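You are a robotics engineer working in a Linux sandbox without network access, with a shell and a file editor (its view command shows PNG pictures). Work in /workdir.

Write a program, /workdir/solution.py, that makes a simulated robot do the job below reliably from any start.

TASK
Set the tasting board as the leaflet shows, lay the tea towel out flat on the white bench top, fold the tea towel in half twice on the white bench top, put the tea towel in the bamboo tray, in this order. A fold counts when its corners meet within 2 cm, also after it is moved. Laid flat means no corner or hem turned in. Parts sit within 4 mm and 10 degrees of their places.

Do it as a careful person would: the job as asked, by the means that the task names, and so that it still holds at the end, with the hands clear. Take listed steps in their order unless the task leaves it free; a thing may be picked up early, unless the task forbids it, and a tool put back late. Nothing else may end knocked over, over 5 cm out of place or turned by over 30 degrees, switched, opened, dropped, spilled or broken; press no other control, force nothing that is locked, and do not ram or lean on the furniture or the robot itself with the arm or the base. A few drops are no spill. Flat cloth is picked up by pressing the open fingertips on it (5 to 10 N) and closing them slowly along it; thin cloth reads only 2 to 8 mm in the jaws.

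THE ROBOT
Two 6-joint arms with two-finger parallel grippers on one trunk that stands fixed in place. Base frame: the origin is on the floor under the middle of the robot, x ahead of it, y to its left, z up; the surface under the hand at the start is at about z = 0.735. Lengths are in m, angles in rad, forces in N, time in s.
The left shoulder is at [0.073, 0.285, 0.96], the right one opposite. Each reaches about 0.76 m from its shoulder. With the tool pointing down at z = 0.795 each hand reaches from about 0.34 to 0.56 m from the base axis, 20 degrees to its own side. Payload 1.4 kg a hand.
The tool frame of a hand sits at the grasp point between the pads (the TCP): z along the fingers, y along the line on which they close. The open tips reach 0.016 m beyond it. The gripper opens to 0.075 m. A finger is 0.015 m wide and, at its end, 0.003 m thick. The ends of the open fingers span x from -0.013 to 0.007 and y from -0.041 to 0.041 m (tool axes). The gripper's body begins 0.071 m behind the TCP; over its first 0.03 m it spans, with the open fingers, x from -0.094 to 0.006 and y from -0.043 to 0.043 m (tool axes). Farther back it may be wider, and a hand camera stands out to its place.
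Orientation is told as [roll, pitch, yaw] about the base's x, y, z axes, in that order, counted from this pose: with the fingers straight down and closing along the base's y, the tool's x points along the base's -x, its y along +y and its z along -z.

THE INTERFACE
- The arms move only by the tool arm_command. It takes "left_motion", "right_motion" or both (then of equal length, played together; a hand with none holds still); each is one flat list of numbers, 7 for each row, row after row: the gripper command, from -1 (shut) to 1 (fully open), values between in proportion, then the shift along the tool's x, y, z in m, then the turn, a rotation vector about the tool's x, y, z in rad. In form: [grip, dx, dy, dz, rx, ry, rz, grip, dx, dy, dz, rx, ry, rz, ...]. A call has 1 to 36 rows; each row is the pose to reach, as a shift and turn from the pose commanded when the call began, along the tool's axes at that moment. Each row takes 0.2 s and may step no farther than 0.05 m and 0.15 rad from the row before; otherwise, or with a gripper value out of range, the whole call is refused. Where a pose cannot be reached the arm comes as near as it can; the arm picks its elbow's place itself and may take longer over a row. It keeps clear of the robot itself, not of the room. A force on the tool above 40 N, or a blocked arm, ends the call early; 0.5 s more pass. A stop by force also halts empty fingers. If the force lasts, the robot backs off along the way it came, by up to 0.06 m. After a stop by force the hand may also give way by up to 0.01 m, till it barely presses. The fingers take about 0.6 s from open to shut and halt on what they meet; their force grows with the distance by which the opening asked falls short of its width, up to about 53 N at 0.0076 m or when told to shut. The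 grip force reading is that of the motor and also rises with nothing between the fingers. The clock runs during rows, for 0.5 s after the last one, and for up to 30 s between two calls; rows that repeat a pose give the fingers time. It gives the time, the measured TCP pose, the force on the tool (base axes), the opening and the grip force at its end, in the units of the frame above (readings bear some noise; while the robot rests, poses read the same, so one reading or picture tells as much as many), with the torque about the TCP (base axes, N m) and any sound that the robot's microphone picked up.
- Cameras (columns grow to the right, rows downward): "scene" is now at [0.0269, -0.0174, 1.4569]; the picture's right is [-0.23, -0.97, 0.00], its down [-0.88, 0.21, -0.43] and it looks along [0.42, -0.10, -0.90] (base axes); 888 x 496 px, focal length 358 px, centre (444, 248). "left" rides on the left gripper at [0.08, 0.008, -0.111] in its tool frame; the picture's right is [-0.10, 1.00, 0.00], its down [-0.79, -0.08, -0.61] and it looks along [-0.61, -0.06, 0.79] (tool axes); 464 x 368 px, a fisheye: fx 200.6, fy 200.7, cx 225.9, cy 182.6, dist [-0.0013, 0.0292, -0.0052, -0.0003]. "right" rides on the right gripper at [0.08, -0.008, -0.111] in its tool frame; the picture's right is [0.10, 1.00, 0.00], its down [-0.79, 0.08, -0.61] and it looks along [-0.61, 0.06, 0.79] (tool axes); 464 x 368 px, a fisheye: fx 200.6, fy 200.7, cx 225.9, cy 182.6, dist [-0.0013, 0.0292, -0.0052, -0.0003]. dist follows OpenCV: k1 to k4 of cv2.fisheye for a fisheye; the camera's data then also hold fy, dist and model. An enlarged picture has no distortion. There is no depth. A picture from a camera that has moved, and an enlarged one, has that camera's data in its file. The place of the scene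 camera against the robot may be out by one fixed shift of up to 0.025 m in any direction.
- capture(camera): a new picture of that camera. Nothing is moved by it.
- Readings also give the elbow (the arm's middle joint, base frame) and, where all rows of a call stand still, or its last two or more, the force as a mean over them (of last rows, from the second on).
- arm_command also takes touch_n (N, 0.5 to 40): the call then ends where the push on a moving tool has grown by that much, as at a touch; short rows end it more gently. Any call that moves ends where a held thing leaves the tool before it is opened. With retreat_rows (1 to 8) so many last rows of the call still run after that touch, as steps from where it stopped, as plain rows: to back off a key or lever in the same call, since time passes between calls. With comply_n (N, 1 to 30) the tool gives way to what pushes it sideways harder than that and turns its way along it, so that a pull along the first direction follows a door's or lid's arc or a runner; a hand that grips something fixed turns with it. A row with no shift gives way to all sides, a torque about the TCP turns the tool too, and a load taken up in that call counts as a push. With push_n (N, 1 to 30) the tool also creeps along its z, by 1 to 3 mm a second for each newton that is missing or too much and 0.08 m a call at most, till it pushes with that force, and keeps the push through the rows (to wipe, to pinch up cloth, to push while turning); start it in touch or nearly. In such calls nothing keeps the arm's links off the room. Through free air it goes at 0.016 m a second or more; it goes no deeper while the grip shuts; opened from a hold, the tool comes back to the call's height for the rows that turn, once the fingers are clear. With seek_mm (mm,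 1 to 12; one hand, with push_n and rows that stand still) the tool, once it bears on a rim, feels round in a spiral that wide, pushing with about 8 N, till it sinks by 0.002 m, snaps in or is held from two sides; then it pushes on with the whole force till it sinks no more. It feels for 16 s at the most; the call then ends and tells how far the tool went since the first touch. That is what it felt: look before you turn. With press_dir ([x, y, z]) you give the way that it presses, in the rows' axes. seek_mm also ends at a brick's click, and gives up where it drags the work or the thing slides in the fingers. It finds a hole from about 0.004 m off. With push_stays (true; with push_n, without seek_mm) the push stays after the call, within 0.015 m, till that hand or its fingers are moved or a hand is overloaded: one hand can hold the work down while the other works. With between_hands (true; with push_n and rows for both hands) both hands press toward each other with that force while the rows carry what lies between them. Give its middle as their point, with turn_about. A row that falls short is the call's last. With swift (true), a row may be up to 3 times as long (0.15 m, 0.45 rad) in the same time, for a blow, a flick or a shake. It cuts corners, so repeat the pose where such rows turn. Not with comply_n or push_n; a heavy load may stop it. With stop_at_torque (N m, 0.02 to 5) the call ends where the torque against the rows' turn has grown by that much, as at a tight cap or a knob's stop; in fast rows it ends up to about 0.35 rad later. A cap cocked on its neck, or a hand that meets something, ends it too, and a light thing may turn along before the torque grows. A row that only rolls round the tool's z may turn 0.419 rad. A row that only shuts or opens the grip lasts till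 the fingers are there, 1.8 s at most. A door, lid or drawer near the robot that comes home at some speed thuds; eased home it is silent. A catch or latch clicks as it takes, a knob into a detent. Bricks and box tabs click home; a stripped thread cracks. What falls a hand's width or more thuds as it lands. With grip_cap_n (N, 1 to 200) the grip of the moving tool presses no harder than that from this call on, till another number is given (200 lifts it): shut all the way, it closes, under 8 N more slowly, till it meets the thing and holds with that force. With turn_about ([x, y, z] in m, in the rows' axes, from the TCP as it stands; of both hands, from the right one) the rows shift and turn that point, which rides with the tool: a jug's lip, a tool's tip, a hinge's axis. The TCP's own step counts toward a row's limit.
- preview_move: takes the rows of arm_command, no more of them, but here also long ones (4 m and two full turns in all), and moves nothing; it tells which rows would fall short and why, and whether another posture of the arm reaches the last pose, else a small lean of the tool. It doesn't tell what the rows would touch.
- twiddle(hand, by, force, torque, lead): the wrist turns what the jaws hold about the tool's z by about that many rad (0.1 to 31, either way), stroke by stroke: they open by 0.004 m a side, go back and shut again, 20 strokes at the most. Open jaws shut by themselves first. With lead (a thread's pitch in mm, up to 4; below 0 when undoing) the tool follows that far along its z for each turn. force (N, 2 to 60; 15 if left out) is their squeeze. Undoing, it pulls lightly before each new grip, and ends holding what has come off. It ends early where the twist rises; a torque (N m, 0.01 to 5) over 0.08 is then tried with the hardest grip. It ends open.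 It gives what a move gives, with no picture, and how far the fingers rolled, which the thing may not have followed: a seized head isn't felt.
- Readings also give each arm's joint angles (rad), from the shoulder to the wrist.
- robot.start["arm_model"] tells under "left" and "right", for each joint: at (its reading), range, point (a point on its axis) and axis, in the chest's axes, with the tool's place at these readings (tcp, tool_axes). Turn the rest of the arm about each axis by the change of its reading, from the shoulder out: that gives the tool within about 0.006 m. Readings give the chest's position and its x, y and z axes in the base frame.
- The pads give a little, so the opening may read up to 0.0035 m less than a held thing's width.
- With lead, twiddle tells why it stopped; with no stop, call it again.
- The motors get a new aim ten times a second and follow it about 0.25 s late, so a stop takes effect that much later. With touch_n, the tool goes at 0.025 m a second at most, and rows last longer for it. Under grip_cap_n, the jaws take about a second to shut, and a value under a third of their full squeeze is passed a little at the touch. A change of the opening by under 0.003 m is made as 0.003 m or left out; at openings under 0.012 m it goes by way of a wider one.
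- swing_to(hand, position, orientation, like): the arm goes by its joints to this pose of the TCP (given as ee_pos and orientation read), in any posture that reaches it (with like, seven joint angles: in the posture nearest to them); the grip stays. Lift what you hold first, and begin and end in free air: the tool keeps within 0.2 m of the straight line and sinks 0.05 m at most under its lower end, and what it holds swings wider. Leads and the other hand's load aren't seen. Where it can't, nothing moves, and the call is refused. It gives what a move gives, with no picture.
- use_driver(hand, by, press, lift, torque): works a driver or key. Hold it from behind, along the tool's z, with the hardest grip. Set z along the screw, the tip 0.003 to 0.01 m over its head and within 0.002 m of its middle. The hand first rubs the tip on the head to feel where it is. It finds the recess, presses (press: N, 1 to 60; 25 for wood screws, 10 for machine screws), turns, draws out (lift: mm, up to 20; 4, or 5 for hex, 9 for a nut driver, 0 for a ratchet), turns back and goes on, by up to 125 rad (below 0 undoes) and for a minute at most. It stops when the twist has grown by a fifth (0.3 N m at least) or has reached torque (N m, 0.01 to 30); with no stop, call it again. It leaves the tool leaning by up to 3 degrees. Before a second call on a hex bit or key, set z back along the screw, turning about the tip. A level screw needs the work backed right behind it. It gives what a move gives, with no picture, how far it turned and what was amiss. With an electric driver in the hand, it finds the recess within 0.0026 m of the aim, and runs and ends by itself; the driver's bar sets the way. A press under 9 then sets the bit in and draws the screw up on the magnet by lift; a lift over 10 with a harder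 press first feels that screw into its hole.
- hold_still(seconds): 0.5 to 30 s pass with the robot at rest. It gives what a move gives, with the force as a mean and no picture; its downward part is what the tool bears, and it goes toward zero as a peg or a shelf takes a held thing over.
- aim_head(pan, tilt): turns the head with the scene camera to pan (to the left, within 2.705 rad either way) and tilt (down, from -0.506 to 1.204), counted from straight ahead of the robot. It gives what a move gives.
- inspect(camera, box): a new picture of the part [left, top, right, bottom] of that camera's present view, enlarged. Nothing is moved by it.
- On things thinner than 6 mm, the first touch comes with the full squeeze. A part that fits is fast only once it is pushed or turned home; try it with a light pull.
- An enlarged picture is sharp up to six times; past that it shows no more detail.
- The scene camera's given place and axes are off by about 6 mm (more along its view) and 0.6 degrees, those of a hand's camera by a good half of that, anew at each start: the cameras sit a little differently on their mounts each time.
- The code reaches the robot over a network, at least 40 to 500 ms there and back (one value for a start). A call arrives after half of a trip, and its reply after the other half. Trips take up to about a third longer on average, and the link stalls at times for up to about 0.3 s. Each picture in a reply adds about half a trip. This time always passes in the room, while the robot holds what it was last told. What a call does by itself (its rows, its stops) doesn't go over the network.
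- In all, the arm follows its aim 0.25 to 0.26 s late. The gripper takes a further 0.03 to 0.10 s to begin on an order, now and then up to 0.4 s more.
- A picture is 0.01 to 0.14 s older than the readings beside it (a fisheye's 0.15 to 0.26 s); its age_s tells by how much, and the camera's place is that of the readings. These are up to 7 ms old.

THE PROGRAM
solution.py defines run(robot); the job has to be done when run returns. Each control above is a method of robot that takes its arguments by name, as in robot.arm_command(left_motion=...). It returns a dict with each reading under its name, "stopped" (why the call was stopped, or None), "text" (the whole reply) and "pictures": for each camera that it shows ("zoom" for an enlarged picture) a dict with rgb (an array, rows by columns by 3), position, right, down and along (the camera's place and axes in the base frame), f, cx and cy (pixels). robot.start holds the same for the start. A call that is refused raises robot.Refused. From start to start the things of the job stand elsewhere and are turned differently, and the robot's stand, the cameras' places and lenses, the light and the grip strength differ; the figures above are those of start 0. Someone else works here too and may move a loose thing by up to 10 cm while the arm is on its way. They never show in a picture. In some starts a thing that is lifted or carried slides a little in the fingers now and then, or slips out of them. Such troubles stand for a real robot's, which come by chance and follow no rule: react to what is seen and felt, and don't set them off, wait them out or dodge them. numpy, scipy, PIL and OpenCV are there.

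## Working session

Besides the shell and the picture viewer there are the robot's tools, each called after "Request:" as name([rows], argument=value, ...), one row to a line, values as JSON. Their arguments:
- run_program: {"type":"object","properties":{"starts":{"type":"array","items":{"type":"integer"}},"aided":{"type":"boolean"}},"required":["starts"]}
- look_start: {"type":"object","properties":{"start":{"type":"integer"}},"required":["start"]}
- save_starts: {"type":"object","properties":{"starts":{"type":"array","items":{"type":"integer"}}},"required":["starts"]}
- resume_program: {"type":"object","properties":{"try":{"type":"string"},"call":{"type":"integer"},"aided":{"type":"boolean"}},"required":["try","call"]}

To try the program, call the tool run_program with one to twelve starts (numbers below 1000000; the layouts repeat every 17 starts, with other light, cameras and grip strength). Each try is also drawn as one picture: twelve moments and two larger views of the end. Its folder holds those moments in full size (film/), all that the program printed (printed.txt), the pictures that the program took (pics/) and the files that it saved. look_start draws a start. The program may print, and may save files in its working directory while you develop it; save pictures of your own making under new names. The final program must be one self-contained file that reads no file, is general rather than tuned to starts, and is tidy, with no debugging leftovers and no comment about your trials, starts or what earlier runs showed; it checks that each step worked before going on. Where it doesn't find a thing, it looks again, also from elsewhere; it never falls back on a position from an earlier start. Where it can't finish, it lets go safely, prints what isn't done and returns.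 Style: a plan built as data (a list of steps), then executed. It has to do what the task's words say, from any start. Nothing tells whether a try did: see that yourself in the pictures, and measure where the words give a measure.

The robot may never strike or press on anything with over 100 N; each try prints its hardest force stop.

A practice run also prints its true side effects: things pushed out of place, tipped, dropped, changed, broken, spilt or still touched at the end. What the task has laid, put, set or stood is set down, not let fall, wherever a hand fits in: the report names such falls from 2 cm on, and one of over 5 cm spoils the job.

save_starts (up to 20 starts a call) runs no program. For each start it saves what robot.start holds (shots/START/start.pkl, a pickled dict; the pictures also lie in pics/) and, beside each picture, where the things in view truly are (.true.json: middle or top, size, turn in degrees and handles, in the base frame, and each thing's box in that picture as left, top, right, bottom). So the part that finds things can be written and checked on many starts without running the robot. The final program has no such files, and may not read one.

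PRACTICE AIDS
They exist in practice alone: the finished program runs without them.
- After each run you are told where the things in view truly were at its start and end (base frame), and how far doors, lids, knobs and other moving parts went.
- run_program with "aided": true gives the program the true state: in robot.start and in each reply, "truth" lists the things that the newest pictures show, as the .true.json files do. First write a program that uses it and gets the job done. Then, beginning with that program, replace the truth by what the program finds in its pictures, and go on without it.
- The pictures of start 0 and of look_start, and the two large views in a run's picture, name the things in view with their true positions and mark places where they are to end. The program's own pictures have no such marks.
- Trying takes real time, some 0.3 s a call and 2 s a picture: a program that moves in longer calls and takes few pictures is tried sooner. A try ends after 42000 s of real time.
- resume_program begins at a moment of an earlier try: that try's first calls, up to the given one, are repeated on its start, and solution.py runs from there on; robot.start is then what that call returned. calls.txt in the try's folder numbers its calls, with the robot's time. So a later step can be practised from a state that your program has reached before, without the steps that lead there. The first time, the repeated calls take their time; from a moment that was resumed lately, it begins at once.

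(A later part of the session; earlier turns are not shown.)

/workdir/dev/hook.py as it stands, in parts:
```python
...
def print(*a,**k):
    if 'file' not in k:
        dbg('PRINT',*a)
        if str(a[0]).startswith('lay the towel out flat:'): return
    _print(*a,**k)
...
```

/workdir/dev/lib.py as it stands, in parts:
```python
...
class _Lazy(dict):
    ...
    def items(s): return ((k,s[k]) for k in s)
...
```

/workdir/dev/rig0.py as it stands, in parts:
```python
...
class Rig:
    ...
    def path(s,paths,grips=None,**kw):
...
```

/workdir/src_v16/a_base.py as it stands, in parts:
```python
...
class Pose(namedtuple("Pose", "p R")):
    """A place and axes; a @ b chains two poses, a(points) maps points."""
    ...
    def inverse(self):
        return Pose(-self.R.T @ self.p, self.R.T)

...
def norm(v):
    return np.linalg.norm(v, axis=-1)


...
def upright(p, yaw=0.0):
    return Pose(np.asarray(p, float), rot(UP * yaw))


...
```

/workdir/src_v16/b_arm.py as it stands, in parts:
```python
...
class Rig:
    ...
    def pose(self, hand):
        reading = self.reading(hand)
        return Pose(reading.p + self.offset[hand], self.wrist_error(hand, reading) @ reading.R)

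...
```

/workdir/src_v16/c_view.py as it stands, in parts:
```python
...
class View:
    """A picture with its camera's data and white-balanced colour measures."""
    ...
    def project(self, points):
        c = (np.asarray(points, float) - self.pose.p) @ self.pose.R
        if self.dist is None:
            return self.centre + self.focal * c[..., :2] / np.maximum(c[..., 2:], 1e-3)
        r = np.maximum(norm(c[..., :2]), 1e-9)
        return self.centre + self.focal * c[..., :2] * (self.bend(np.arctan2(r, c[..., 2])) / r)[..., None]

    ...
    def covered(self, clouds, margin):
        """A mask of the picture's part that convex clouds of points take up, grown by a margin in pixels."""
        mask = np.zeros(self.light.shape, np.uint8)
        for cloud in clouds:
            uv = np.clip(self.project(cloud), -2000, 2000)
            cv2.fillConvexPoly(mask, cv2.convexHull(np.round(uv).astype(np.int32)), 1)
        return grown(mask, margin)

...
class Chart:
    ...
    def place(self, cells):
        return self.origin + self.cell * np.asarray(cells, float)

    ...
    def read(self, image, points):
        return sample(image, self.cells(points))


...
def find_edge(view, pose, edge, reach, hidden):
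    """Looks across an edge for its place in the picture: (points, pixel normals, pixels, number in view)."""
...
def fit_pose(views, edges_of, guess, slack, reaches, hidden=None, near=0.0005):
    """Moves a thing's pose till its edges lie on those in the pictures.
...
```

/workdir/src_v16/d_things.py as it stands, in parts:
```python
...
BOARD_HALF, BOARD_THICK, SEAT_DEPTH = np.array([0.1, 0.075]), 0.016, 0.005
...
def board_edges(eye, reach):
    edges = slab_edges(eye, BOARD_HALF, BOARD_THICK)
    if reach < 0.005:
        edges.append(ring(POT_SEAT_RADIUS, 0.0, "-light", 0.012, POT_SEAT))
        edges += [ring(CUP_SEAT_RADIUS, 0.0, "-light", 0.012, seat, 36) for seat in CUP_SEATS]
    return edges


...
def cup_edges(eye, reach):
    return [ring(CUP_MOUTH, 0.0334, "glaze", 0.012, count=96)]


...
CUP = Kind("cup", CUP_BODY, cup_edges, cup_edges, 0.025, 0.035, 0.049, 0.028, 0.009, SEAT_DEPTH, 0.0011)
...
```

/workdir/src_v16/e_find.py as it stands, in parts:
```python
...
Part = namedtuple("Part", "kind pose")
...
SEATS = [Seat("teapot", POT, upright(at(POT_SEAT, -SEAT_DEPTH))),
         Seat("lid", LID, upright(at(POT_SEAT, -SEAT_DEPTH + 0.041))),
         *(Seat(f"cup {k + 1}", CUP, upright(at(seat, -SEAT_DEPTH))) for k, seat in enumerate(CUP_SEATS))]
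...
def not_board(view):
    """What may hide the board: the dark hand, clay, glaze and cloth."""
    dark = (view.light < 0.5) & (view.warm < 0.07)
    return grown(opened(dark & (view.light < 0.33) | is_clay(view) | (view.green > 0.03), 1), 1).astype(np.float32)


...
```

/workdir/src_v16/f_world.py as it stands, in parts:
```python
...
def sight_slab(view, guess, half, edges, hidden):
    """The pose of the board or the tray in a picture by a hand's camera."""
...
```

View /workdir/pics/a.png

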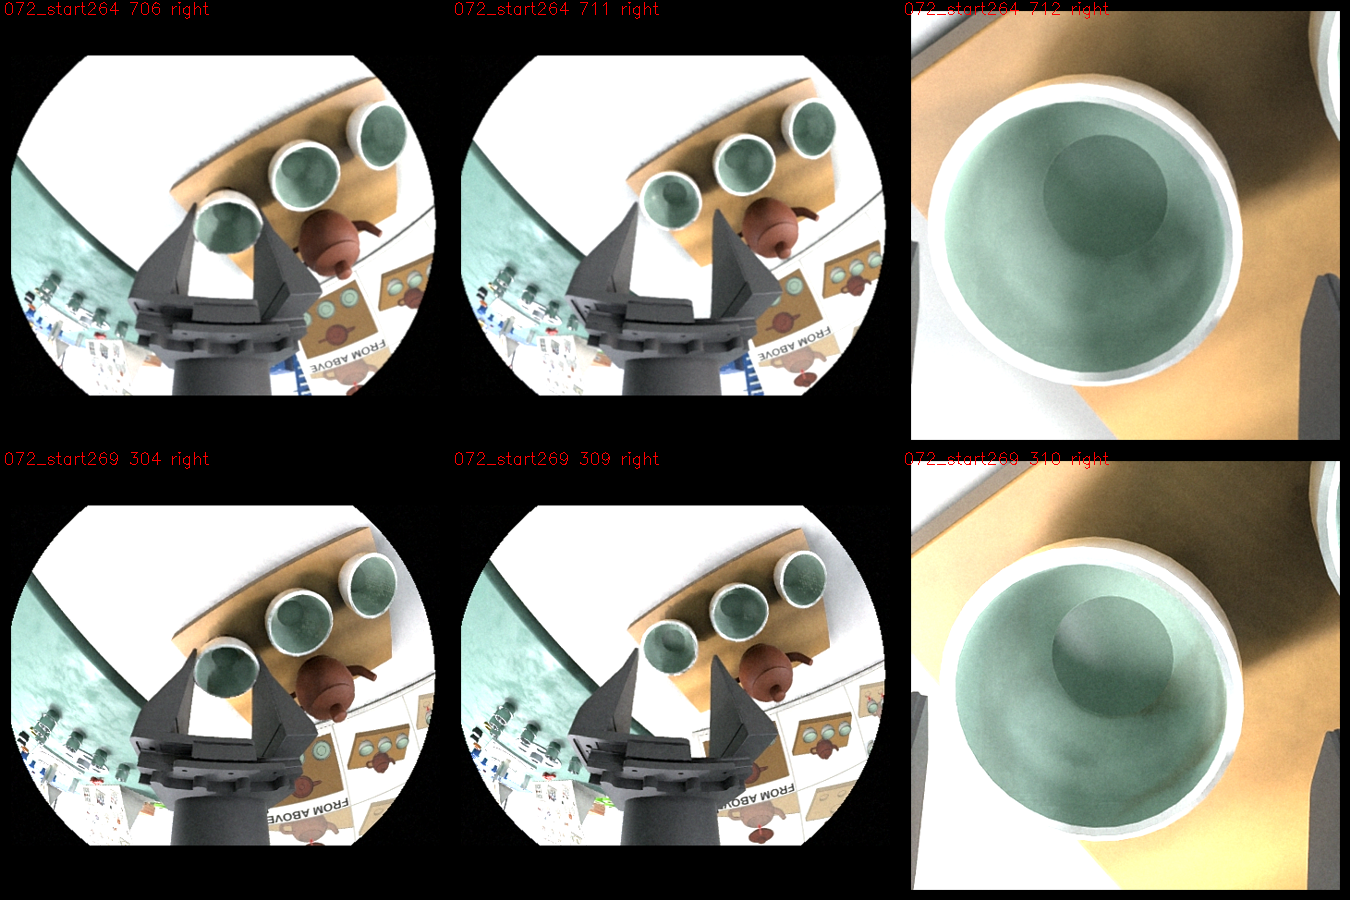

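```bash
cd /workdir; sed -n 1,75p src/d_things.py; grep -n "def not_board" -A12 src/*.py; sed -n '/^Edge\b\|^Edge =/,$p' src/c_view.py; grep "seat True\|seat False" runs/072_start264/dbg.txt | sed -n '12,30p' | cut -c1-80
```

```text
# ---------------------------------------------------------------- the things

# The board's own axes: origin in the middle of its top, the cup row on the -y side.
BOARD_HALF, BOARD_THICK, SEAT_DEPTH = np.array([0.1, 0.075]), 0.016, 0.005
BOARD_Z = BENCH_Z + BOARD_THICK
POT_SEAT = np.array([0.0, 0.036])
CUP_SEATS = np.array([[-0.0673, -0.0405], [0.0, -0.0405], [0.0673, -0.0405]])
POT_SEAT_RADIUS, CUP_SEAT_RADIUS = 0.0228, 0.0158
TRAY_HALF, TRAY_RIM_Z, TRAY_FLOOR_Z = np.array([0.1075, 0.1075]), BENCH_Z + 0.022, BENCH_Z + 0.004
BENCH_HALF = np.array([0.36, 0.6])


def slab_edges(eye, half, thick, corner=0.006, measure="warm"):
    """The outline of a slab whose top is at its origin."""
    edges = []
    for axis, sign in itertools.product((0, 1), (-1, 1)):
        out = sign * np.eye(3)[axis]
        along = np.cross(UP, out)
        foot = -thick if eye @ out > half[axis] else 0.0
        run = np.linspace(-1, 1, 30)[:, None] * (half[1 - axis] - corner)
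        edges.append(Edge(out * half[axis] + run * along + UP * foot,
                          np.tile(along, (30, 1)), np.tile(out, (30, 1)), measure, 0.03))
    return edges


def board_edges(eye, reach):
    edges = slab_edges(eye, BOARD_HALF, BOARD_THICK)
    if reach < 0.005:
        edges.append(ring(POT_SEAT_RADIUS, 0.0, "-light", 0.012, POT_SEAT))
        edges += [ring(CUP_SEAT_RADIUS, 0.0, "-light", 0.012, seat, 36) for seat in CUP_SEATS]
    return edges


def tray_edges(eye, reach):
    return slab_edges(eye, TRAY_HALF, TRAY_RIM_Z - BENCH_Z, 0.02)


def bench_edges(eye, reach):
    """The bench's outline; for the finer fits only its near part, which the camera sees best."""
    edges = slab_edges(eye, BENCH_HALF, 0.025, 0.02, "-green")
    return edges if reach > 0.035 else [part_of(edge, norm((edge.points - eye)[:, :2]) < 0.8) for edge in edges
                                        if norm((edge.points - eye)[:, :2]).min() < 0.8]


def turned(profile):
    """Points on the round body with this profile of (radius, height), given in mm."""
    circle = heading(np.arange(90) * 2 * np.pi / 90)
    return np.concatenate([lifted(circle * r / 1000, z / 1000) for r, z in profile])


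def tube(knots):
    """Balls (x, y, z, radius) along a line of (x, z, radius), given in mm."""
    knots = np.array(knots) / 1000
    steps = np.linspace(0, len(knots) - 1, 4 * len(knots))
    x, z, radius = (np.interp(steps, np.arange(len(knots)), column) for column in knots.T)
    return np.stack([x, 0 * x, z, radius], 1)


# A part's own axes: origin in the middle of its foot; the pot's spout points along -x.
CUP_BODY = turned([(14.5, 0), (22, 18), (24.3, 26), (25, 35)])
POT_BODY = turned([(21.4, 0), (27, 14), (29, 21), (29, 33), (26.3, 42), (21.1, 48)])
LID_BODY = turned([(16.6, 0), (22, 7), (22, 9.3), (6.5, 25), (3, 27)])
POT_LIMBS = np.concatenate([
    tube([(28, 39.5, 3.2), (39.7, 41, 3.2), (46, 37, 3.2), (47.8, 29, 3.2), (46, 23, 3.2), (41.6, 20.3, 3.2), (30, 19, 3.2)]),
    tube([(-29, 20.5, 5.5), (-41.7, 26, 4.5), (-46, 33, 4), (-49.3, 41, 3.2)])])
CUP_MOUTH, POT_MOUTH = 0.0225, 0.0191


def cup_edges(eye, reach):
    return [ring(CUP_MOUTH, 0.0334, "glaze", 0.012, count=96)]


def pot_edges(eye, reach):
    edges = [silhouette(eye, POT_BODY, "red", 0.04)]
    if reach < 0.005:
src/e_find.py:61:def not_board(view):
src/e_find.py-62-    """What may hide the board: the dark hand, clay, glaze and cloth."""
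src/e_find.py-63-    dark = (view.light < 0.5) & (view.warm < 0.07)
src/e_find.py-64-    return grown(opened(dark & (view.light < 0.33) | is_clay(view) | (view.green > 0.03), 1), 1).astype(np.float32)
src/e_find.py-65-
src/e_find.py-66-
src/e_find.py-67-def board_in_scene(rig, view, tray):
src/e_find.py-68-    """The board's pose by the scene camera, its real height as that camera sees it, and the enlarged picture."""
src/e_find.py-69-    chart = Chart(WORK_MIDDLE, 0.65, 0.005, BOARD_Z)
src/e_find.py-70-    evidence = wood_evidence(view, chart)
src/e_find.py-71-    if tray:
src/e_find.py-72-        evidence[beyond_edge(tray, TRAY_HALF, chart.points) < 0.02] = -1
src/e_find.py-73-    rough, score = find_slab(chart, evidence, BOARD_HALF, np.radians(np.arange(0, 180, 6)))
Edge = namedtuple("Edge", "points along outward measure fall")
Fit = namedtuple("Fit", "pose share")


def ring(radius, z, measure, fall, middle=(0.0, 0.0), count=48):
    angles = np.arange(count) * 2 * np.pi / count
    out = lifted(heading(angles), 0.0)
    return Edge(at(middle, z) + radius * out, np.cross(UP, out), out, measure, fall)


def silhouette(eye, cloud, measure, fall, count=64):
    """The outline of a convex cloud of points as seen from eye."""
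    sight = unit(cloud.mean(0) - eye)
    side = unit(np.cross(sight, [0.0, 1.0, 0.001]))
    out = heading(np.arange(count) * 2 * np.pi / count) @ np.array([side, np.cross(sight, side)])
    rays = (cloud - eye) / ((cloud - eye) @ sight)[:, None]
    return Edge(cloud[(rays @ out.T).argmax(0)], np.cross(sight, out), out, measure, fall)


def part_of(edge, keep):
    return Edge(edge.points[keep], edge.along[keep], edge.outward[keep], edge.measure, edge.fall)


def find_edge(view, pose, edge, reach, hidden):
    """Looks across an edge for its place in the picture: (points, pixel normals, pixels, number in view)."""
    points = pose(edge.points)
    uv = view.project(points)
    tangent = view.project(points + 1e-4 * edge.along @ pose.R.T) - uv
    normal = unit(tangent[:, ::-1] * [1, -1])
    outward = view.project(points + 1e-4 * edge.outward @ pose.R.T) - uv
    normal *= np.where(np.sum(normal * outward, 1) < 0, -1, 1)[:, None]
    scale = view.focal[0] / norm(pose.p - view.pose.p)
    span = max(reach * scale, 2.0)
    pace = max(0.5, span / 24)
    blur = max(0.8, span / 10, 0.00016 * scale) / pace
    pad = int(3 * blur) + 1
    offsets = np.arange(-int(span / pace) - pad, int(span / pace) + pad + 1) * pace
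    lines = uv[:, None] + offsets[None, :, None] * normal[:, None]
    image = getattr(view, edge.measure.lstrip("-")) * (-1 if edge.measure[0] == "-" else 1)
    profile = sum(sample(image, lines + side * unit(tangent)[:, None]) for side in (-1.2, 0, 1.2)) / 3
    fall = -ndimage.gaussian_filter1d(profile, blur, axis=1, order=1) * blur * 2.5
    usable = view.shows(lines)
    if hidden is not None:
        usable &= sample(hidden, lines) < 0.01
    usable = ndimage.minimum_filter1d(usable, 2 * pad - 1, axis=1)
    peak = (fall >= np.roll(fall, 1, 1)) & (fall > np.roll(fall, -1, 1)) & usable & (np.abs(offsets) <= span)
    score = np.where(peak & (fall > edge.fall), fall * (1 - 0.5 * (offsets / span) ** 2), 0)
    rows = np.flatnonzero(score.max(1) > 0)
    k = score.argmax(1)[rows]
    before, best, after = fall[rows, k - 1], fall[rows, k], fall[rows, k + 1]
    offset = offsets[k] + pace * 0.5 * (before - after) / np.minimum(before - 2 * best + after, -1e-9)
    in_view = usable[:, len(offsets) // 2].sum()
    return edge.points[rows], normal[rows], uv[rows] + offset[:, None] * normal[rows], in_view


def fit_pose(views, edges_of, guess, slack, reaches, hidden=None, near=0.0005):
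    """Moves a thing's pose till its edges lie on those in the pictures.

    slack: how far the guess may be out (shift along, then turn about the base's axes).
    reaches: how far to look for the edges in each round. share: the part of them that came near."""
    slack = np.maximum(np.asarray(slack, float), 1e-7)
    hidden = hidden or [None] * len(views)
    x, share = np.zeros(6), 0.0

    def moved(x):
        return Pose(guess.p + x[:3], rot(x[3:]) @ guess.R)

    for reach in reaches:
        pose = moved(x)
        found = [(view, *find_edge(view, pose, edge, reach, mask))
                 for view, mask in zip(views, hidden) for edge in edges_of(pose.inverse()(view.pose.p), reach)]
        if sum(len(f[1]) for f in found) < 10:
            return Fit(pose, 0.0)

        def misses(x):
            pose = moved(x)
            return np.concatenate([np.sum((view.project(pose(points)) - pixels) * normals, 1)
                                   * norm(pose(points) - view.pose.p) / view.focal[0]
                                   for view, points, normals, pixels, _ in found])

        noise = max(0.00012, reach / 12)
        for width in (4, 2, 1, 1):
            miss = misses(x)
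            slope = np.stack([(misses(x + 1e-5 * e) - miss) / 1e-5 for e in np.eye(6)], 1)
            weight = 0.2 / (1 + (miss / (2 * width * noise)) ** 2) ** 2 / noise ** 2
            x = x - np.linalg.solve(slope.T @ (slope * weight[:, None]) + np.diag(slack ** -2),
                                    slope.T @ (weight * miss) + x / slack ** 2)
        close = max(near, 0.7 * norm(guess.p - views[0].pose.p) / views[0].focal[0])
        share = np.sum(np.abs(misses(x)) < close) / max(sum(f[4] for f in found), 20)
    return Fit(moved(x), min(share, 1.0))
 212  157.8 seat False [-0.317 -0.355  7.052] 0.1302 0.2152
 216  160.4 seat True [-1.311 -0.299  0.454] 0.15 0.0835
 258  195.3 seat False [-4.391 -5.786 24.9  ] 0.5043 -0.1985
 262  198.4 seat False [-0.388  2.321 12.598] 0.4212 0.0777
 266  201.4 seat False [-0.354 -0.461  8.103] 0.2773 -0.2711
 270  204.7 seat True [-1.556 -1.188  2.166] 6.0783 0.108
 274  207.7 seat False [-0.472 -0.854  5.689] 0.7288 0.3348
 278  210.8 seat True [ 0.32  -1.277  0.747] 0.3564 0.4178
 324  248.0 seat False [-0.575 -5.572 21.379] 1.4592 0.3023
 328  251.6 seat False [-0.442  3.049 10.259] 0.332 0.3811
 332  254.8 seat False [-0.739 -0.09   8.2  ] 0.1365 0.0691
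 336  257.5 seat True [-1.134  1.436  2.001] 0.8818 0.1605
 340  261.1 seat False [-2.022  1.117  6.812] 0.7042 -0.1507
 344  264.3 seat False [-0.768 -0.474  5.716] 0.4574 -0.1447
 348  267.1 seat True [-0.708 -1.772  2.631] 0.9403 0.1438
 352  270.1 seat False [-0.195  0.652  8.582] 0.7538 -0.2607
 356  272.8 seat True [ 0.277 -0.501  2.476] 0.3638 -0.103
 360  275.8 seat False [-1.717  0.365  2.339] 0.1232 0.257
 364  279.4 seat False [-1.69   1.233  9.694] 0.2864 -0.1075
```

```bash
cd /workdir/dev; cat raw.py; cat > z2.py <<'E'
import sys,pickle,glob
exec(''.join(open(f).read()+'\n' for f in sorted(glob.glob('/workdir/src/*.py'))))
def dbg(*a): pass
np.set_printoptions(precision=2,suppress=True,linewidth=200)
def load(name,n):
    d=pickle.load(open(f'/workdir/data/{name}/{n}.pkl','rb')); p=dict(d['pic']); p['rgb']=cv2.imdecode(p['rgb'],1); v=View(p,d['white'],np.zeros(3)); v.pose=Pose(*d['pose']); return v,d
E
cat > z3.py <<'E'
exec(open('z2.py').read())
ims=[]
for name,n in(('072_start264',707),('072_start269',305),('072_start264',711),('072_start269',309)):
    try: v,d=load(name,n-1 if n in(707,305) else n)
    except Exception as e: print(e); continue
    L=[l for l in open(f'/workdir/runs/{name}/dbg.txt') if ' survey ' in l and int(l.split()[0])<n][-1]
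    m=re.search(r'survey \[(.*?)\] (\S+)',L); board=upright(np.array(m[1].split(),float),np.radians(float(m[2])))
    parts=[Part(s.kind,board@s.place) for s in SEATS]
    hidden=np.maximum(not_board(v),v.covered([p.pose(p.kind.body) for p in parts],3))
    seen=sight_slab(v,board,BOARD_HALF,board_edges,hidden)
    S=4; im=cv2.resize(d['pic']['rgb'] is None or cv2.imdecode(d['pic']['rgb'],1),None,fx=S,fy=S,interpolation=cv2.INTER_CUBIC)[...,::-1].copy()
    for e in board_edges(seen.inverse()(v.pose.p),0.001):
        for u in v.project(seen(e.points)): cv2.circle(im,tuple(((u+0.5)*S).astype(int).tolist()),1,(255,0,0),-1)
        for u in find_edge(v,seen,e,0.001,hidden)[2]: cv2.circle(im,tuple(((u+0.5)*S).astype(int).tolist()),3,(0,0,255),1)
    for s in SEATS:
        if s.kind is CUP:
            for u in v.project((seen@s.place)(cup_edges(0,0)[0].points)): cv2.circle(im,tuple(((u+0.5)*S).astype(int).tolist()),1,(0,0,0),-1)
    ims.append(im[60:860,620:1820])
cv2.imwrite('/workdir/pics/a.png',cv2.resize(np.vstack([np.hstack(ims[:2]),np.hstack(ims[2:])]),None,fx=0.7,fy=0.7,interpolation=cv2.INTER_AREA))
E
python3 z3.py
```

```text
from lib import *
# raw.py cols width run:n,n   pictures cropped to the towel, true corners as small dots
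ims=[]; W=int(sys.argv[2])
for a in sys.argv[3:]:
    run,ns=a.split(':'); V=views(run+'*')
    for n in ns.split(','):
        k=min(V,key=lambda k:abs(k-int(n))); e=V[k]; v=view_of(e); im=np.clip(v.rgb[...,::-1]*300,0,255).astype(np.uint8)
        px=np.argwhere((blobs(opened(is_cloth(v),2),50) or [np.ones(im.shape[:2],bool)])[0]); lo,hi=px.min(0),px.max(0); c=(lo+hi)/2; r=(hi-lo).max()/2+12; s=W/2/r
        M=np.array([[s,0,W/2-s*c[1]],[0,s,W/2-s*c[0]]]); im=cv2.warpAffine(im,M,(W,W),flags=cv2.INTER_CUBIC)
        t=[x for x in e['truth'] or [] if x['name']=='tea towel' and 'own_corners' in x]
        if t:
            for i,p in enumerate(v.project(t[0]['own_corners'])):
                p=M@[*p,1]
                if np.abs(p).max()<3000: cv2.circle(im,(int(p[0]),int(p[1])),2,(0,0,255),-1); cv2.putText(im,'ABCD'[i],(int(p[0])+4,int(p[1])-4),0,.45,(0,0,255),1)
        cv2.putText(im,f"{run} {k} {e['cam']}",(3,14),0,.55,(0,0,255),1); ims.append(im)
mont(ims,'../pics/a.png',int(sys.argv[1]),1)
```

View /workdir/pics/a.png

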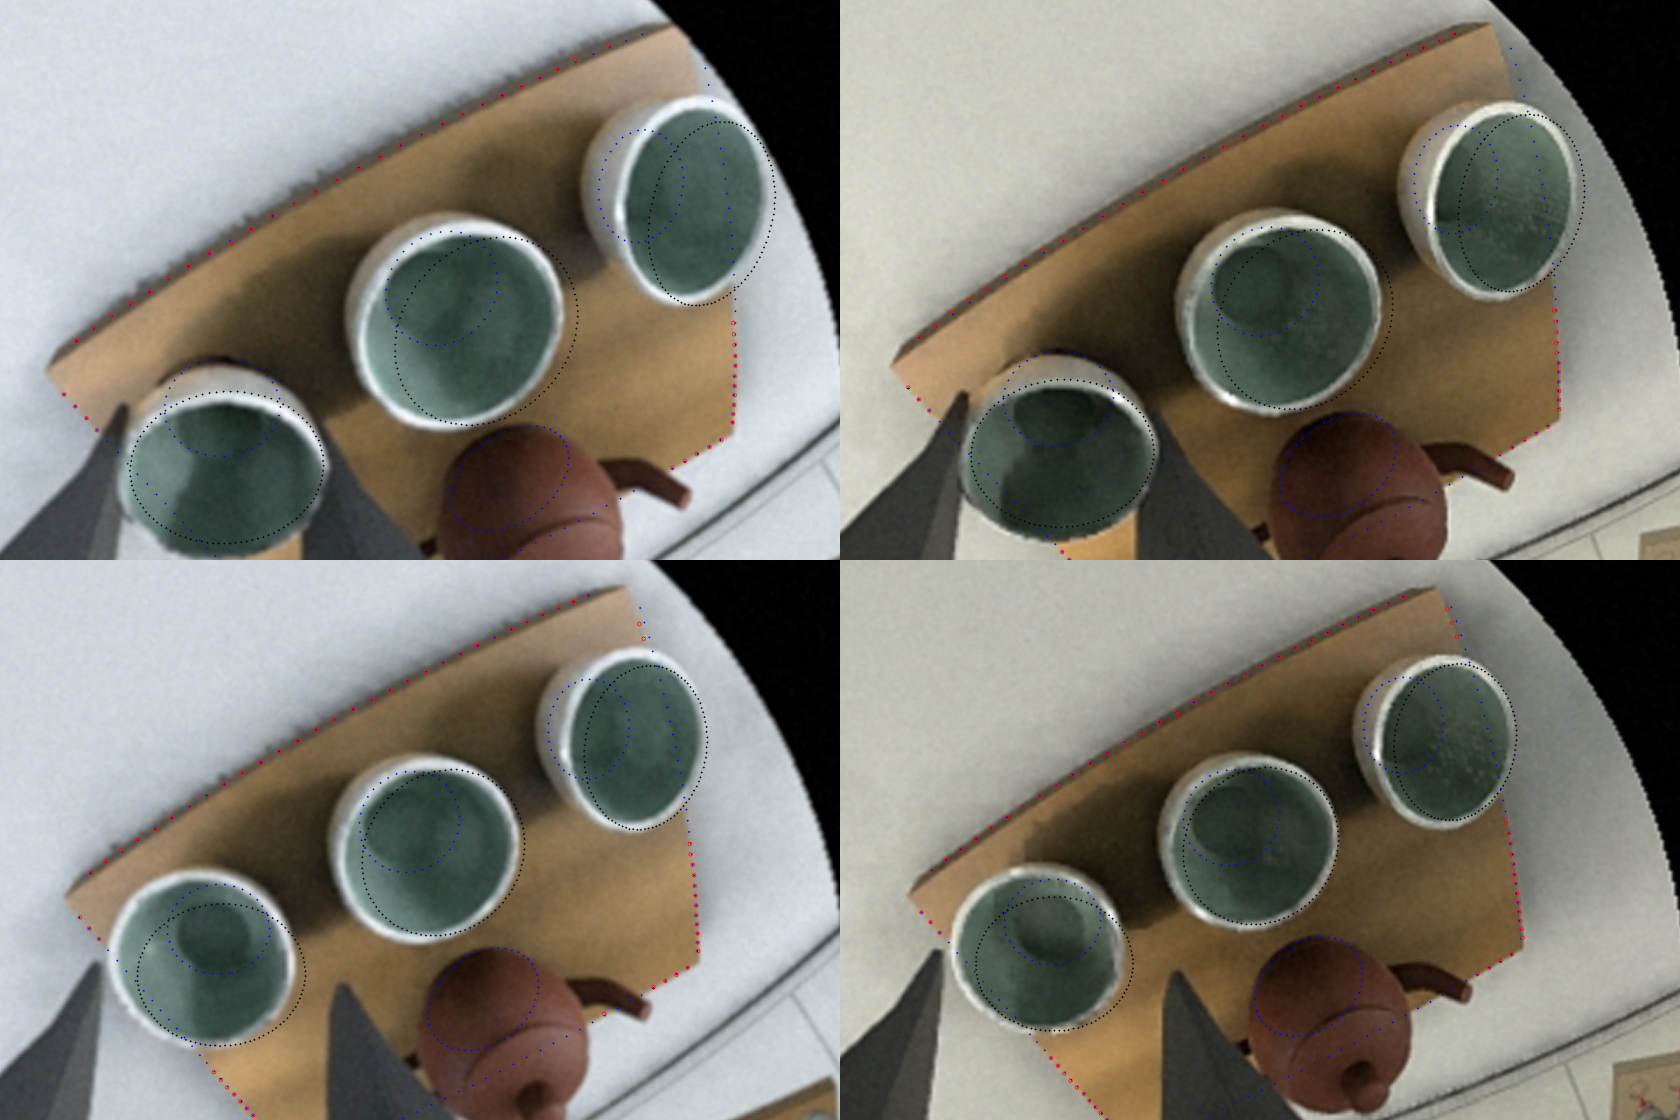

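```bash
cd /workdir; sed -n 1,125p src/c_view.py; sed -n 67,135p src/e_find.py; python3 - <<'E'
import pickle
d=pickle.load(open('/workdir/data/072_start264/711.pkl','rb'))
for t in d['truth']: print({k:v for k,v in t.items() if k not in('own_corners',)})
E
nproc
```

```text
# ---------------------------------------------------------------- pictures

class View:
    """A picture with its camera's data and white-balanced colour measures."""

    def __init__(self, picture, white=None, shift=(0, 0, 0)):
        self.rgb = np.asarray(picture["rgb"], np.float32)
        axes = np.array([picture["right"], picture["down"], picture["along"]], float).T
        self.pose = Pose(np.array(picture["position"], float) + axes @ shift, Rotation.from_matrix(axes).as_matrix())
        self.focal = np.array([picture["f"], picture.get("fy", picture["f"])])
        self.centre = np.array([picture["cx"], picture["cy"]]) - 0.5
        self.dist = picture.get("dist") if picture.get("model") == "fisheye" else None
        self.size = np.array(self.rgb.shape[1::-1])
        self.white = self.bench_colour() if white is None else white
        self.rgb /= self.white
        r, g, b = np.moveaxis(self.rgb, -1, 0)
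        total = r + g + b + 0.08
        self.light = total / 3
        self.warm = (r - b) / total
        self.red = np.minimum(1.25 * (r + b) - 2.5 * g, 1.5 * (r - g)) / total
        self.green = (g - r) / total
        self.glaze = np.maximum(self.green, 0)
        off_hue = cv2.blur(g - b, (3, 3))
        self.teal = (g - r - np.maximum(3 * off_hue, -off_hue)) / total

    def bench_colour(self):
        """The colour of the bright, nearly grey part of the picture."""
        px = cv2.blur(self.rgb, (3, 3))[::3, ::3].reshape(-1, 3)
        top, low = px.max(1), px.min(1)
        px = px[(low > 0.74 * top) & (top > 90) & (top < 250)]
        if len(px) < 50:
            return np.full(3, 200.0, np.float32)
        total = px.sum(1)
        level = np.percentile(total, 70)
        bright = px[total >= np.percentile(total, 40)]
        return (np.median(bright / bright.sum(1, keepdims=True), 0) * level).astype(np.float32)

    def project(self, points):
        c = (np.asarray(points, float) - self.pose.p) @ self.pose.R
        if self.dist is None:
            return self.centre + self.focal * c[..., :2] / np.maximum(c[..., 2:], 1e-3)
        r = np.maximum(norm(c[..., :2]), 1e-9)
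        return self.centre + self.focal * c[..., :2] * (self.bend(np.arctan2(r, c[..., 2])) / r)[..., None]

    def bend(self, t):
        return t * (1 + sum(k * t ** (2 * i + 2) for i, k in enumerate(self.dist)))

    def rays(self, pixels):
        xy = (np.asarray(pixels, float) - self.centre) / self.focal
        if self.dist is not None:
            r = np.maximum(norm(xy), 1e-9)
            t = r
            for _ in range(6):
                t = t - (self.bend(t) - r) * 0.9
            return lifted(xy * (np.sin(t) / r)[..., None], np.cos(t)) @ self.pose.R.T
        return unit(lifted(xy, 1.0)) @ self.pose.R.T

    def on_level(self, pixels, z):
        d = self.rays(pixels)
        return self.pose.p + d * ((z - self.pose.p[2]) / np.minimum(d[..., 2:], -1e-3))

    def shows(self, pixels, margin=2):
        inside = np.all((pixels >= margin) & (pixels <= self.size - 1 - margin), -1)
        if self.dist is not None:
            inside &= norm((pixels - self.centre) / self.focal) < 1.08
        return inside

    def covered(self, clouds, margin):
        """A mask of the picture's part that convex clouds of points take up, grown by a margin in pixels."""
        mask = np.zeros(self.light.shape, np.uint8)
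        for cloud in clouds:
            uv = np.clip(self.project(cloud), -2000, 2000)
            cv2.fillConvexPoly(mask, cv2.convexHull(np.round(uv).astype(np.int32)), 1)
        return grown(mask, margin)

    def box_round(self, points):
        uv = self.project(points)
        low = np.clip(uv.min(0), 0, self.size - 12)
        return floats([*low, *np.clip(uv.max(0), low + 10, self.size)])


def sample(image, pixels):
    """Bilinear values of an image at an array of pixel places."""
    uv = np.asarray(pixels, np.float32)
    flat = uv if uv.ndim == 3 else uv.reshape(1, -1, 2)
    values = cv2.remap(np.asarray(image, np.float32), flat, None, cv2.INTER_LINEAR, borderMode=cv2.BORDER_REPLICATE)
    return values.reshape(uv.shape[:-1] + image.shape[2:])


class Chart:
    """A square grid on a level plane, onto which pictures are drawn as seen from above."""

    def __init__(self, middle, half, cell, z=BENCH_Z):
        self.cell, self.z = cell, z
        self.origin = np.asarray(middle[:2], float) - half
        steps = np.arange(int(2 * half / cell) + 1)
        self.shape = (len(steps), len(steps))
        self.points = lifted(self.place(np.stack(np.meshgrid(steps, steps), -1)), z)

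    def place(self, cells):
        return self.origin + self.cell * np.asarray(cells, float)

    def cells(self, points):
        return (np.asarray(points, float)[..., :2] - self.origin) / self.cell

    def draw(self, view, image):
        uv = view.project(self.points)
        values = sample(image, uv)
        values[~view.shows(uv, 0)] = 0
        return values

    def read(self, image, points):
        return sample(image, self.cells(points))


def blobs(mask, least):
    """The connected parts of a mask with at least so many cells, the largest first."""
    count, labels, stats, _ = cv2.connectedComponentsWithStats(mask.astype(np.uint8), connectivity=4)
    order = sorted(range(1, count), key=lambda k: -stats[k, 4])
    return [labels == k for k in order if stats[k, 4] >= least]


def outline(mask):
    contours = cv2.findContours(mask.astype(np.uint8), cv2.RETR_EXTERNAL, cv2.CHAIN_APPROX_NONE)[0]
    return max(contours, key=cv2.contourArea)[:, 0].astype(float)
def board_in_scene(rig, view, tray):
    """The board's pose by the scene camera, its real height as that camera sees it, and the enlarged picture."""
    chart = Chart(WORK_MIDDLE, 0.65, 0.005, BOARD_Z)
    evidence = wood_evidence(view, chart)
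    if tray:
        evidence[beyond_edge(tray, TRAY_HALF, chart.points) < 0.02] = -1
    rough, score = find_slab(chart, evidence, BOARD_HALF, np.radians(np.arange(0, 180, 6)))
    if score < 0.2:
        raise Unseen("the tasting board isn't in view")
    corners = slab_corners(rough, BOARD_HALF, 0.02)
    close = rig.zoom("scene", view, np.concatenate([corners, corners + 0.06 * UP]))
    hidden, fits = [not_board(close)], []
    for yaw in (0, np.pi):
        guess = rough @ upright(np.zeros(3), yaw)
        fit = fit_pose([close], board_edges, guess, [0.02, 0.02, 0.02, 0.008, 0.008, 0.1],
                       [0.012, 0.006, 0.003, 0.0015, 0.001], hidden)
        fits.append((fit.share + clay_or_glaze(close, fit.pose), fit))
    fit = max(fits, key=lambda f: f[0])[1]
    if fit.share < 0.45:
        raise Unseen("the tasting board doesn't show clearly")
    return fit.pose, close


def clay_or_glaze(view, board):
    """How much of the pot and the cups shows where they would stand on a board in this pose."""
    tops = [(seat.kind, view.project((board @ seat.place)(UP * seat.kind.height))) for seat in SEATS]
    return sum(0.2 * float(sample(is_glaze(view) if kind is CUP else is_clay(view), uv)) for kind, uv in tops)


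def find_leaflet(view, bench, board):
    """The block that the leaflet's stand takes up, from the brown pictures on it; None if it doesn't show."""
    chart = Chart(board.p, 0.55, 0.004)
    prints = opened(ndimage.binary_fill_holes(chart.draw(view, view.warm > 0.05) > 0.5), 2)
    prints &= beyond_edge(board, BOARD_HALF, chart.points) > 0.03
    prints &= beyond_edge(bench, BENCH_HALF, chart.points) < 0.0
    back = bench.R[:, 0]
    patches = [chart.points[blob] for blob in blobs(prints, 0.0025 / chart.cell ** 2)]
    patches = [p for p in patches if (p.mean(0) - board.p) @ back > 0.08 and len(p) * chart.cell ** 2 < 0.035]
    if len(patches) < 2:
        return None
    points = np.concatenate(patches)
    facing = max((at(heading(bearing(back) + turn), 0) for turn in np.arange(-0.6, 0.6, 0.02)),
                 key=lambda d: (points @ d).min() - points.mean(0) @ d)
    front = (points @ facing).min()
    row = points[points @ facing < front + 0.1] @ np.cross(UP, facing)
    middle = (front + 0.085) * facing + (row.min() + row.max()) / 2 * np.cross(UP, facing)
    return Block(upright(at(middle, BENCH_Z), bearing(facing)), np.array([0.095, 0.22]), 0.0, BENCH_Z + 0.27)


def find_tray(view, middle, reach, others):
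    """The tray's pose in a view, and how much of it showed; others: blocks that it can't be."""
    chart = Chart(middle, reach, 0.005, TRAY_RIM_Z - 0.005)
    evidence = wood_evidence(view, chart)
    for block in others:
        evidence[beyond_edge(block.pose, block.half, chart.points) < 0.02] = -1
    rough, score = find_slab(chart, evidence, TRAY_HALF, np.radians(np.arange(-45, 45, 5)))
    fit = fit_pose([view], tray_edges, rough.at_height(TRAY_RIM_Z), [0.01, 0.01, 0.005, 0.01, 0.01, 0.1],
                   [0.012, 0.006, 0.003], [not_board(view)])
    return fit.pose, score if fit.share > 0.4 else 0.0


def spots_of(kind, view, middle, reach):
    """Where parts of a kind may stand, going by their colour and size."""
    if kind is CUP:
        chart = Chart(middle, reach, 0.002, BENCH_Z + CUP.height)
        return round_spots(chart, chart.draw(view, is_glaze(view)), 0.017, 0.027, 0.4)
    chart = Chart(middle, reach, 0.002, BENCH_Z + (0.03 if kind is POT else 0.01))
    clay = closed(chart.draw(view, is_clay(view)) > 0.5, 2)
    clay = ndimage.binary_fill_holes(clay)
{'name': 'tasting board', 'centre': [0.511, -0.416, 0.743], 'size': [0.2, 0.15, 0.016], 'yaw': -90.0, 'tilt': 0, 'foot_top_z': [0.735, 0.751]}
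{'name': 'clay teapot', 'centre': [0.548, -0.418, 0.769], 'size': [0.104, 0.058, 0.048], 'yaw': -91.0, 'tilt': 0, 'foot_top_z': [0.745, 0.793]}
{'name': 'teapot lid', 'centre': [0.547, -0.416, 0.799], 'size': [0.044, 0.044, 0.027], 'yaw': -162.0, 'tilt': 0, 'foot_top_z': [0.786, 0.813]}
{'name': 'tasting cup', 'centre': [0.469, -0.483, 0.765], 'size': [0.05, 0.05, 0.035], 'yaw': 7.0, 'tilt': 13, 'foot_top_z': [0.742, 0.788]}
{'name': 'tasting cup', 'centre': [0.47, -0.349, 0.762], 'size': [0.05, 0.05, 0.035], 'yaw': 34.0, 'tilt': 0, 'foot_top_z': [0.745, 0.78]}
{'name': 'tasting cup', 'centre': [0.471, -0.417, 0.762], 'size': [0.05, 0.05, 0.035], 'yaw': 153.0, 'tilt': 0, 'foot_top_z': [0.745, 0.78]}
{'name': 'tea towel', 'centre': [0.492, -0.01, 0.75], 'corners': [[0.578, 0.025, 0.744], [0.429, 0.101, 0.737], [0.469, -0.104, 0.74], [0.568, -0.122, 0.747]], 'top_z': 0.786, 'lies_open': 0.31}
{'name': 'white bench top', 'top': [0.57, -0.06, 0.735], 'size': [1.16, 0.68], 'yaw': -90.0}
{'name': 'bamboo tray', 'top': [0.41, 0.275, 0.739], 'size': [0.2, 0.2], 'yaw': -90.0}
{'name': 'leaflet', 'centre': [0.751, -0.299, 0.868], 'size': [0.42, 0.193, 0.265], 'yaw': -80.0, 'tilt': 0, 'foot_top_z': [0.735, 1.0]}
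{'name': 'dosing cup', 'centre': [0.42, -0.9, 0.754], 'size': [0.037, 0.037, 0.038], 'yaw': -90.0, 'tilt': 0, 'foot_top_z': [0.735, 0.773]}
{'name': 'dosing cup', 'centre': [0.49, -0.91, 0.754], 'size': [0.037, 0.037, 0.038], 'yaw': -90.0, 'tilt': 0, 'foot_top_z': [0.735, 0.773]}
{'name': 'dosing cup', 'centre': [0.56, -0.91, 0.754], 'size': [0.037, 0.037, 0.038], 'yaw': -90.0, 'tilt': 0, 'foot_top_z': [0.735, 0.773]}
2
```

```bash
cd /workdir/dev; cat > z4.py <<'E'
exec(open('z2.py').read())
import os
from multiprocessing import Pool
def mk(m_foot,m_top):
    def be(eye,reach):
        edges=board_edges(eye,reach)
        for i in range(4):
            foot=edges[i].points[0,2]<-1e-4
            m=m_foot if foot else m_top
            edges[i]=edges[i]._replace(measure=m,fall=0.03 if m=='warm' else 0.05)
        return edges
    return be
VAR=[mk('warm','warm'),mk('-blue','warm'),mk('-blue','-blue'),mk('mix','warm'),mk('mix','mix')]
def one(name):
    L=open(f'/workdir/runs/{name}/dbg.txt').read().splitlines(); board=None; out=[]; last=-99
    for l in L:
        if 'STEP lay' in l: break
        if ' survey ' in l:
            m=re.search(r'survey \[(.*?)\] (\S+) (\[.*?\])',l); board=upright(np.array(m[1].split(),float),np.radians(float(m[2]))); placed=eval(m[3]); cnt=0
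        if ' seat True' in l and 'cup 1' in placed and cnt<2:
            cnt+=1; n=int(l.split()[0])-1
            try: v,d=load(name,n)
            except Exception: continue
            if not d['truth']: continue
            v.blue=v.rgb[...,2]; v.mix=v.warm-0.3*v.blue
            T=d['truth']; B=[t for t in T if t['name']=='tasting board']
            if not B: continue
            parts=[Part(s.kind,board@s.place) for s in SEATS[:len(placed)+1]]
            hidden=np.maximum(not_board(v),v.covered([p.pose(p.kind.body) for p in parts],3)); row=[]
            for be in VAR:
                f=fit_pose([v],be,board,[0.012,0.012,0.008,0.04,0.04,0.08],[0.006,0.003,0.002,0.001],[hidden]); s=SEATS[len(placed)-1]
                c=fit_pose([v],cup_edges,f.pose@s.place,[0.005,0.005,0.005,0,0,0],[0.006,0.003,0.0015])
                row.append([*(f.pose.inverse()(c.pose.p)-s.place.p)*1e3,f.share])
            out.append((name,n,np.array(row)))
    return out
names=[os.path.basename(p) for p in sorted(glob.glob('/workdir/data/0[3-7]*')) if os.path.exists(f'/workdir/runs/{os.path.basename(p)}/dbg.txt')]
with Pool(2) as p: R=sum(p.map(one,names),[])
A=np.array([r[2] for r in R]); print(len(R),len({r[0] for r in R}))
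for k in range(len(VAR)):
    e=A[:,k]; print(k,'mean',e.mean(0),'sd',e.std(0),'xy pct',np.percentile(norm(e[:,:2]),[50,90,100]),'z',np.percentile(e[:,2],[0,10,90,100]))
for r in R:
    if norm(r[2][:,:2]).max()>2.6 or np.abs(r[2][:,2]).max()>3: print(r[0],r[1],*[x[:3] for x in r[2][[0,1,2,4]].round(1)])
E
time python3 z4.py
```

```text
64 23
0 mean [ 0.85 -0.09 -2.79  0.92] sd [2.25 1.13 1.58 0.07] xy pct [1.8  4.02 6.81] z [-5.57 -4.86 -0.91  0.95]
1 mean [-0.2   0.83 -2.36  0.92] sd [1.74 1.55 1.27 0.09] xy pct [1.83 3.59 6.81] z [-5.57 -4.17 -0.91  0.95]
2 mean [-0.33  0.99 -2.85  0.88] sd [1.67 1.61 1.17 0.11] xy pct [2.01 3.95 6.64] z [-5.84 -4.41 -1.76  0.16]
3 mean [ 0.08  0.57 -2.45  0.94] sd [1.74 1.35 1.36 0.08] xy pct [1.72 2.95 6.81] z [-5.57 -4.43 -0.91  0.95]
4 mean [-0.03  0.66 -2.62  0.93] sd [1.68 1.34 1.28 0.09] xy pct [1.7  2.86 6.79] z [-5.74 -4.45 -1.24  0.45]
064_start238 290 [ 2.3  1.5 -5.1] [ 0.6  2.9 -4.2] [ 0.2  3.1 -4.3] [ 0.8  2.6 -4.5]
064_start238 310 [ 2.1  1.4 -4.9] [ 0.4  2.8 -4.1] [ 0.2  3.  -4.4] [ 0.7  2.5 -4.4]
064_start238 399 [ 2.   1.1 -4.4] [ 0.5  2.5 -3.6] [ 0.2  2.7 -3.8] [ 0.8  2.  -3.9]
064_start239 266 [ 2.4 -0.5 -3.9] [ 0.6  1.  -3.4] [ 0.6  1.3 -3.3] [ 1.3  0.5 -3.6]
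064_start239 274 [ 2.7 -0.7 -3.5] [ 0.7  1.  -2.7] [ 0.3  1.1 -2.8] [ 0.9  0.6 -2.8]
064_start240 382 [-0.6 -1.1 -2.4] [-0.6 -1.1 -2.4] [-0.4 -1.6 -4. ] [-0.4 -1.5 -3.5]
064_start241 241 [-6.8 -0.2 -5.6] [-6.8 -0.2 -5.6] [-6.6 -0.4 -5.8] [-6.8 -0.3 -5.7]
064_start241 289 [ 1.6 -0.8 -3.6] [-0.3  0.8 -2.7] [-0.8  1.  -3. ] [-0.2  0.5 -2.9]
064_start242 212 [-2.8  0.3 -2.8] [-2.8  0.3 -2.8] [-3.4  1.5 -4. ] [-2.9  0.3 -3.1]
064_start243 215 [-4.8 -0.  -4. ] [-4.8 -0.  -4. ] [-4.7 -0.2 -4.3] [-4.8 -0.1 -4.1]
064_start243 270 [-0.3  0.9 -2.3] [-2.4  2.5 -1.7] [-1.9  2.3 -2.2] [-0.8  1.3 -2.3]
064_start244 266 [ 1.7 -1.1 -3.3] [-0.2  0.5 -2.6] [ 0.1  0.7 -2.9] [ 0.2  0.2 -2.7]
064_start244 282 [ 1.9 -1.3 -3.2] [-0.2  0.5 -2.2] [-0.   0.7 -2.7] [ 0.1  0.3 -2.5]
064_start247 227 [ 0.4 -1.7 -2.1] [ 0.4 -1.7 -2.1] [-0.1 -2.2 -3.8] [ 0.3 -1.5 -2.4]
064_start247 288 [ 1.   1.  -5.5] [-1.6  2.8 -4.3] [-2.   3.1 -4.4] [-0.1  1.8 -5. ]
064_start247 300 [ 1.7  0.5 -5.4] [-1.9  3.4 -4.1] [-2.4  3.5 -4.5] [-0.2  1.8 -4.9]
064_start248 214 [-6.  -0.5 -4.8] [-6.  -0.5 -4.8] [-5.7  0.1 -4.6] [-5.9  0.1 -4.6]
064_start248 271 [ 0.6  0.4 -3.6] [-0.7  1.6 -3.2] [-0.7  1.8 -3.5] [-0.3  1.2 -3.3]
072_start263 409 [ 0.6  1.7 -0.1] [ 0.5  2.  -0.1] [-1.6  2.4 -1.9] [ 0.5  1.8 -0.1]
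072_start264 335 [ 3.9 -0.6 -4.4] [ 0.7  2.  -2.9] [ 0.4  2.2 -3.2] [ 0.8  1.8 -3.1]
072_start264 347 [ 4.  -0.9 -3.9] [ 0.8  2.  -2.7] [ 0.6  2.2 -3.1] [ 1.   1.6 -3. ]
072_start264 458 [ 3.8 -0.5 -4.2] [ 1.   2.  -3.2] [ 0.5  2.3 -3.3] [ 1.1  1.8 -3.3]
072_start264 474 [ 3.6 -0.5 -4. ] [ 0.5  2.2 -2.6] [-0.   2.3 -2.8] [ 0.8  1.7 -2.8]
072_start264 564 [ 3.9 -0.4 -4.5] [ 1.2  2.2 -3.3] [ 0.9  2.6 -3.5] [ 1.4  2.  -3.5]
072_start264 592 [ 3.8 -0.8 -3.9] [ 0.7  2.1 -2.8] [ 0.3  2.5 -3. ] [ 1.2  1.7 -3. ]
072_start264 670 [ 4.2 -0.8 -4.5] [ 0.8  2.2 -3.1] [ 0.2  2.5 -3.2] [ 0.8  2.  -3.1]
072_start264 686 [ 4.4 -0.9 -4.1] [ 1.   1.9 -2.8] [ 0.8  2.3 -3. ] [ 1.1  1.8 -2.9]
072_start265 208 [-6.  -0.3 -4.3] [-6.  -0.3 -4.3] [-5.4 -0.1 -4.4] [-5.8 -0.1 -4.4]
072_start267 290 [ 2.4  1.4 -3.4] [ 0.6  3.  -2.9] [ 0.2  3.2 -3.2] [ 0.8  2.7 -3.1]
072_start269 284 [ 3.5 -0.7 -3.8] [ 0.6  1.7 -2.4] [ 0.3  1.8 -2.6] [ 0.6  1.6 -2.5]
072_start269 292 [ 3.3 -0.5 -3.9] [ 0.6  1.7 -2.5] [ 0.3  1.9 -2.6] [ 0.5  1.6 -2.5]
072_start270 262 [ 0.2  1.  -4.3] [-1.4  2.3 -3.8] [-1.7  2.5 -4.1] [-1.1  1.9 -4.1]
072_start272 268 [ 1.3 -2.9 -1.7] [ 1.3 -2.9 -1.7] [ 0.6 -2.4 -3.2] [ 1.  -2.6 -2.4]
072_start272 313 [ 1.   2.2 -5.2] [-0.7  3.6 -4.3] [-0.9  3.9 -4.7] [-0.2  3.1 -4.8]
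072_start272 321 [ 0.7  2.3 -5.1] [-0.9  3.6 -4.4] [-1.1  3.9 -4.7] [-0.4  3.1 -4.8]
072_start273 262 [ 1.7 -0.9 -3.2] [-0.5  1.1 -2.2] [-0.8  1.3 -2.4] [-0.3  0.7 -2.4]
072_start273 270 [ 1.4 -0.7 -3.1] [-0.8  1.1 -2.3] [-0.9  1.4 -2.5] [-0.3  0.7 -2.5]
real	0m8.435s
user	0m14.474s
sys	0m0.143s
```

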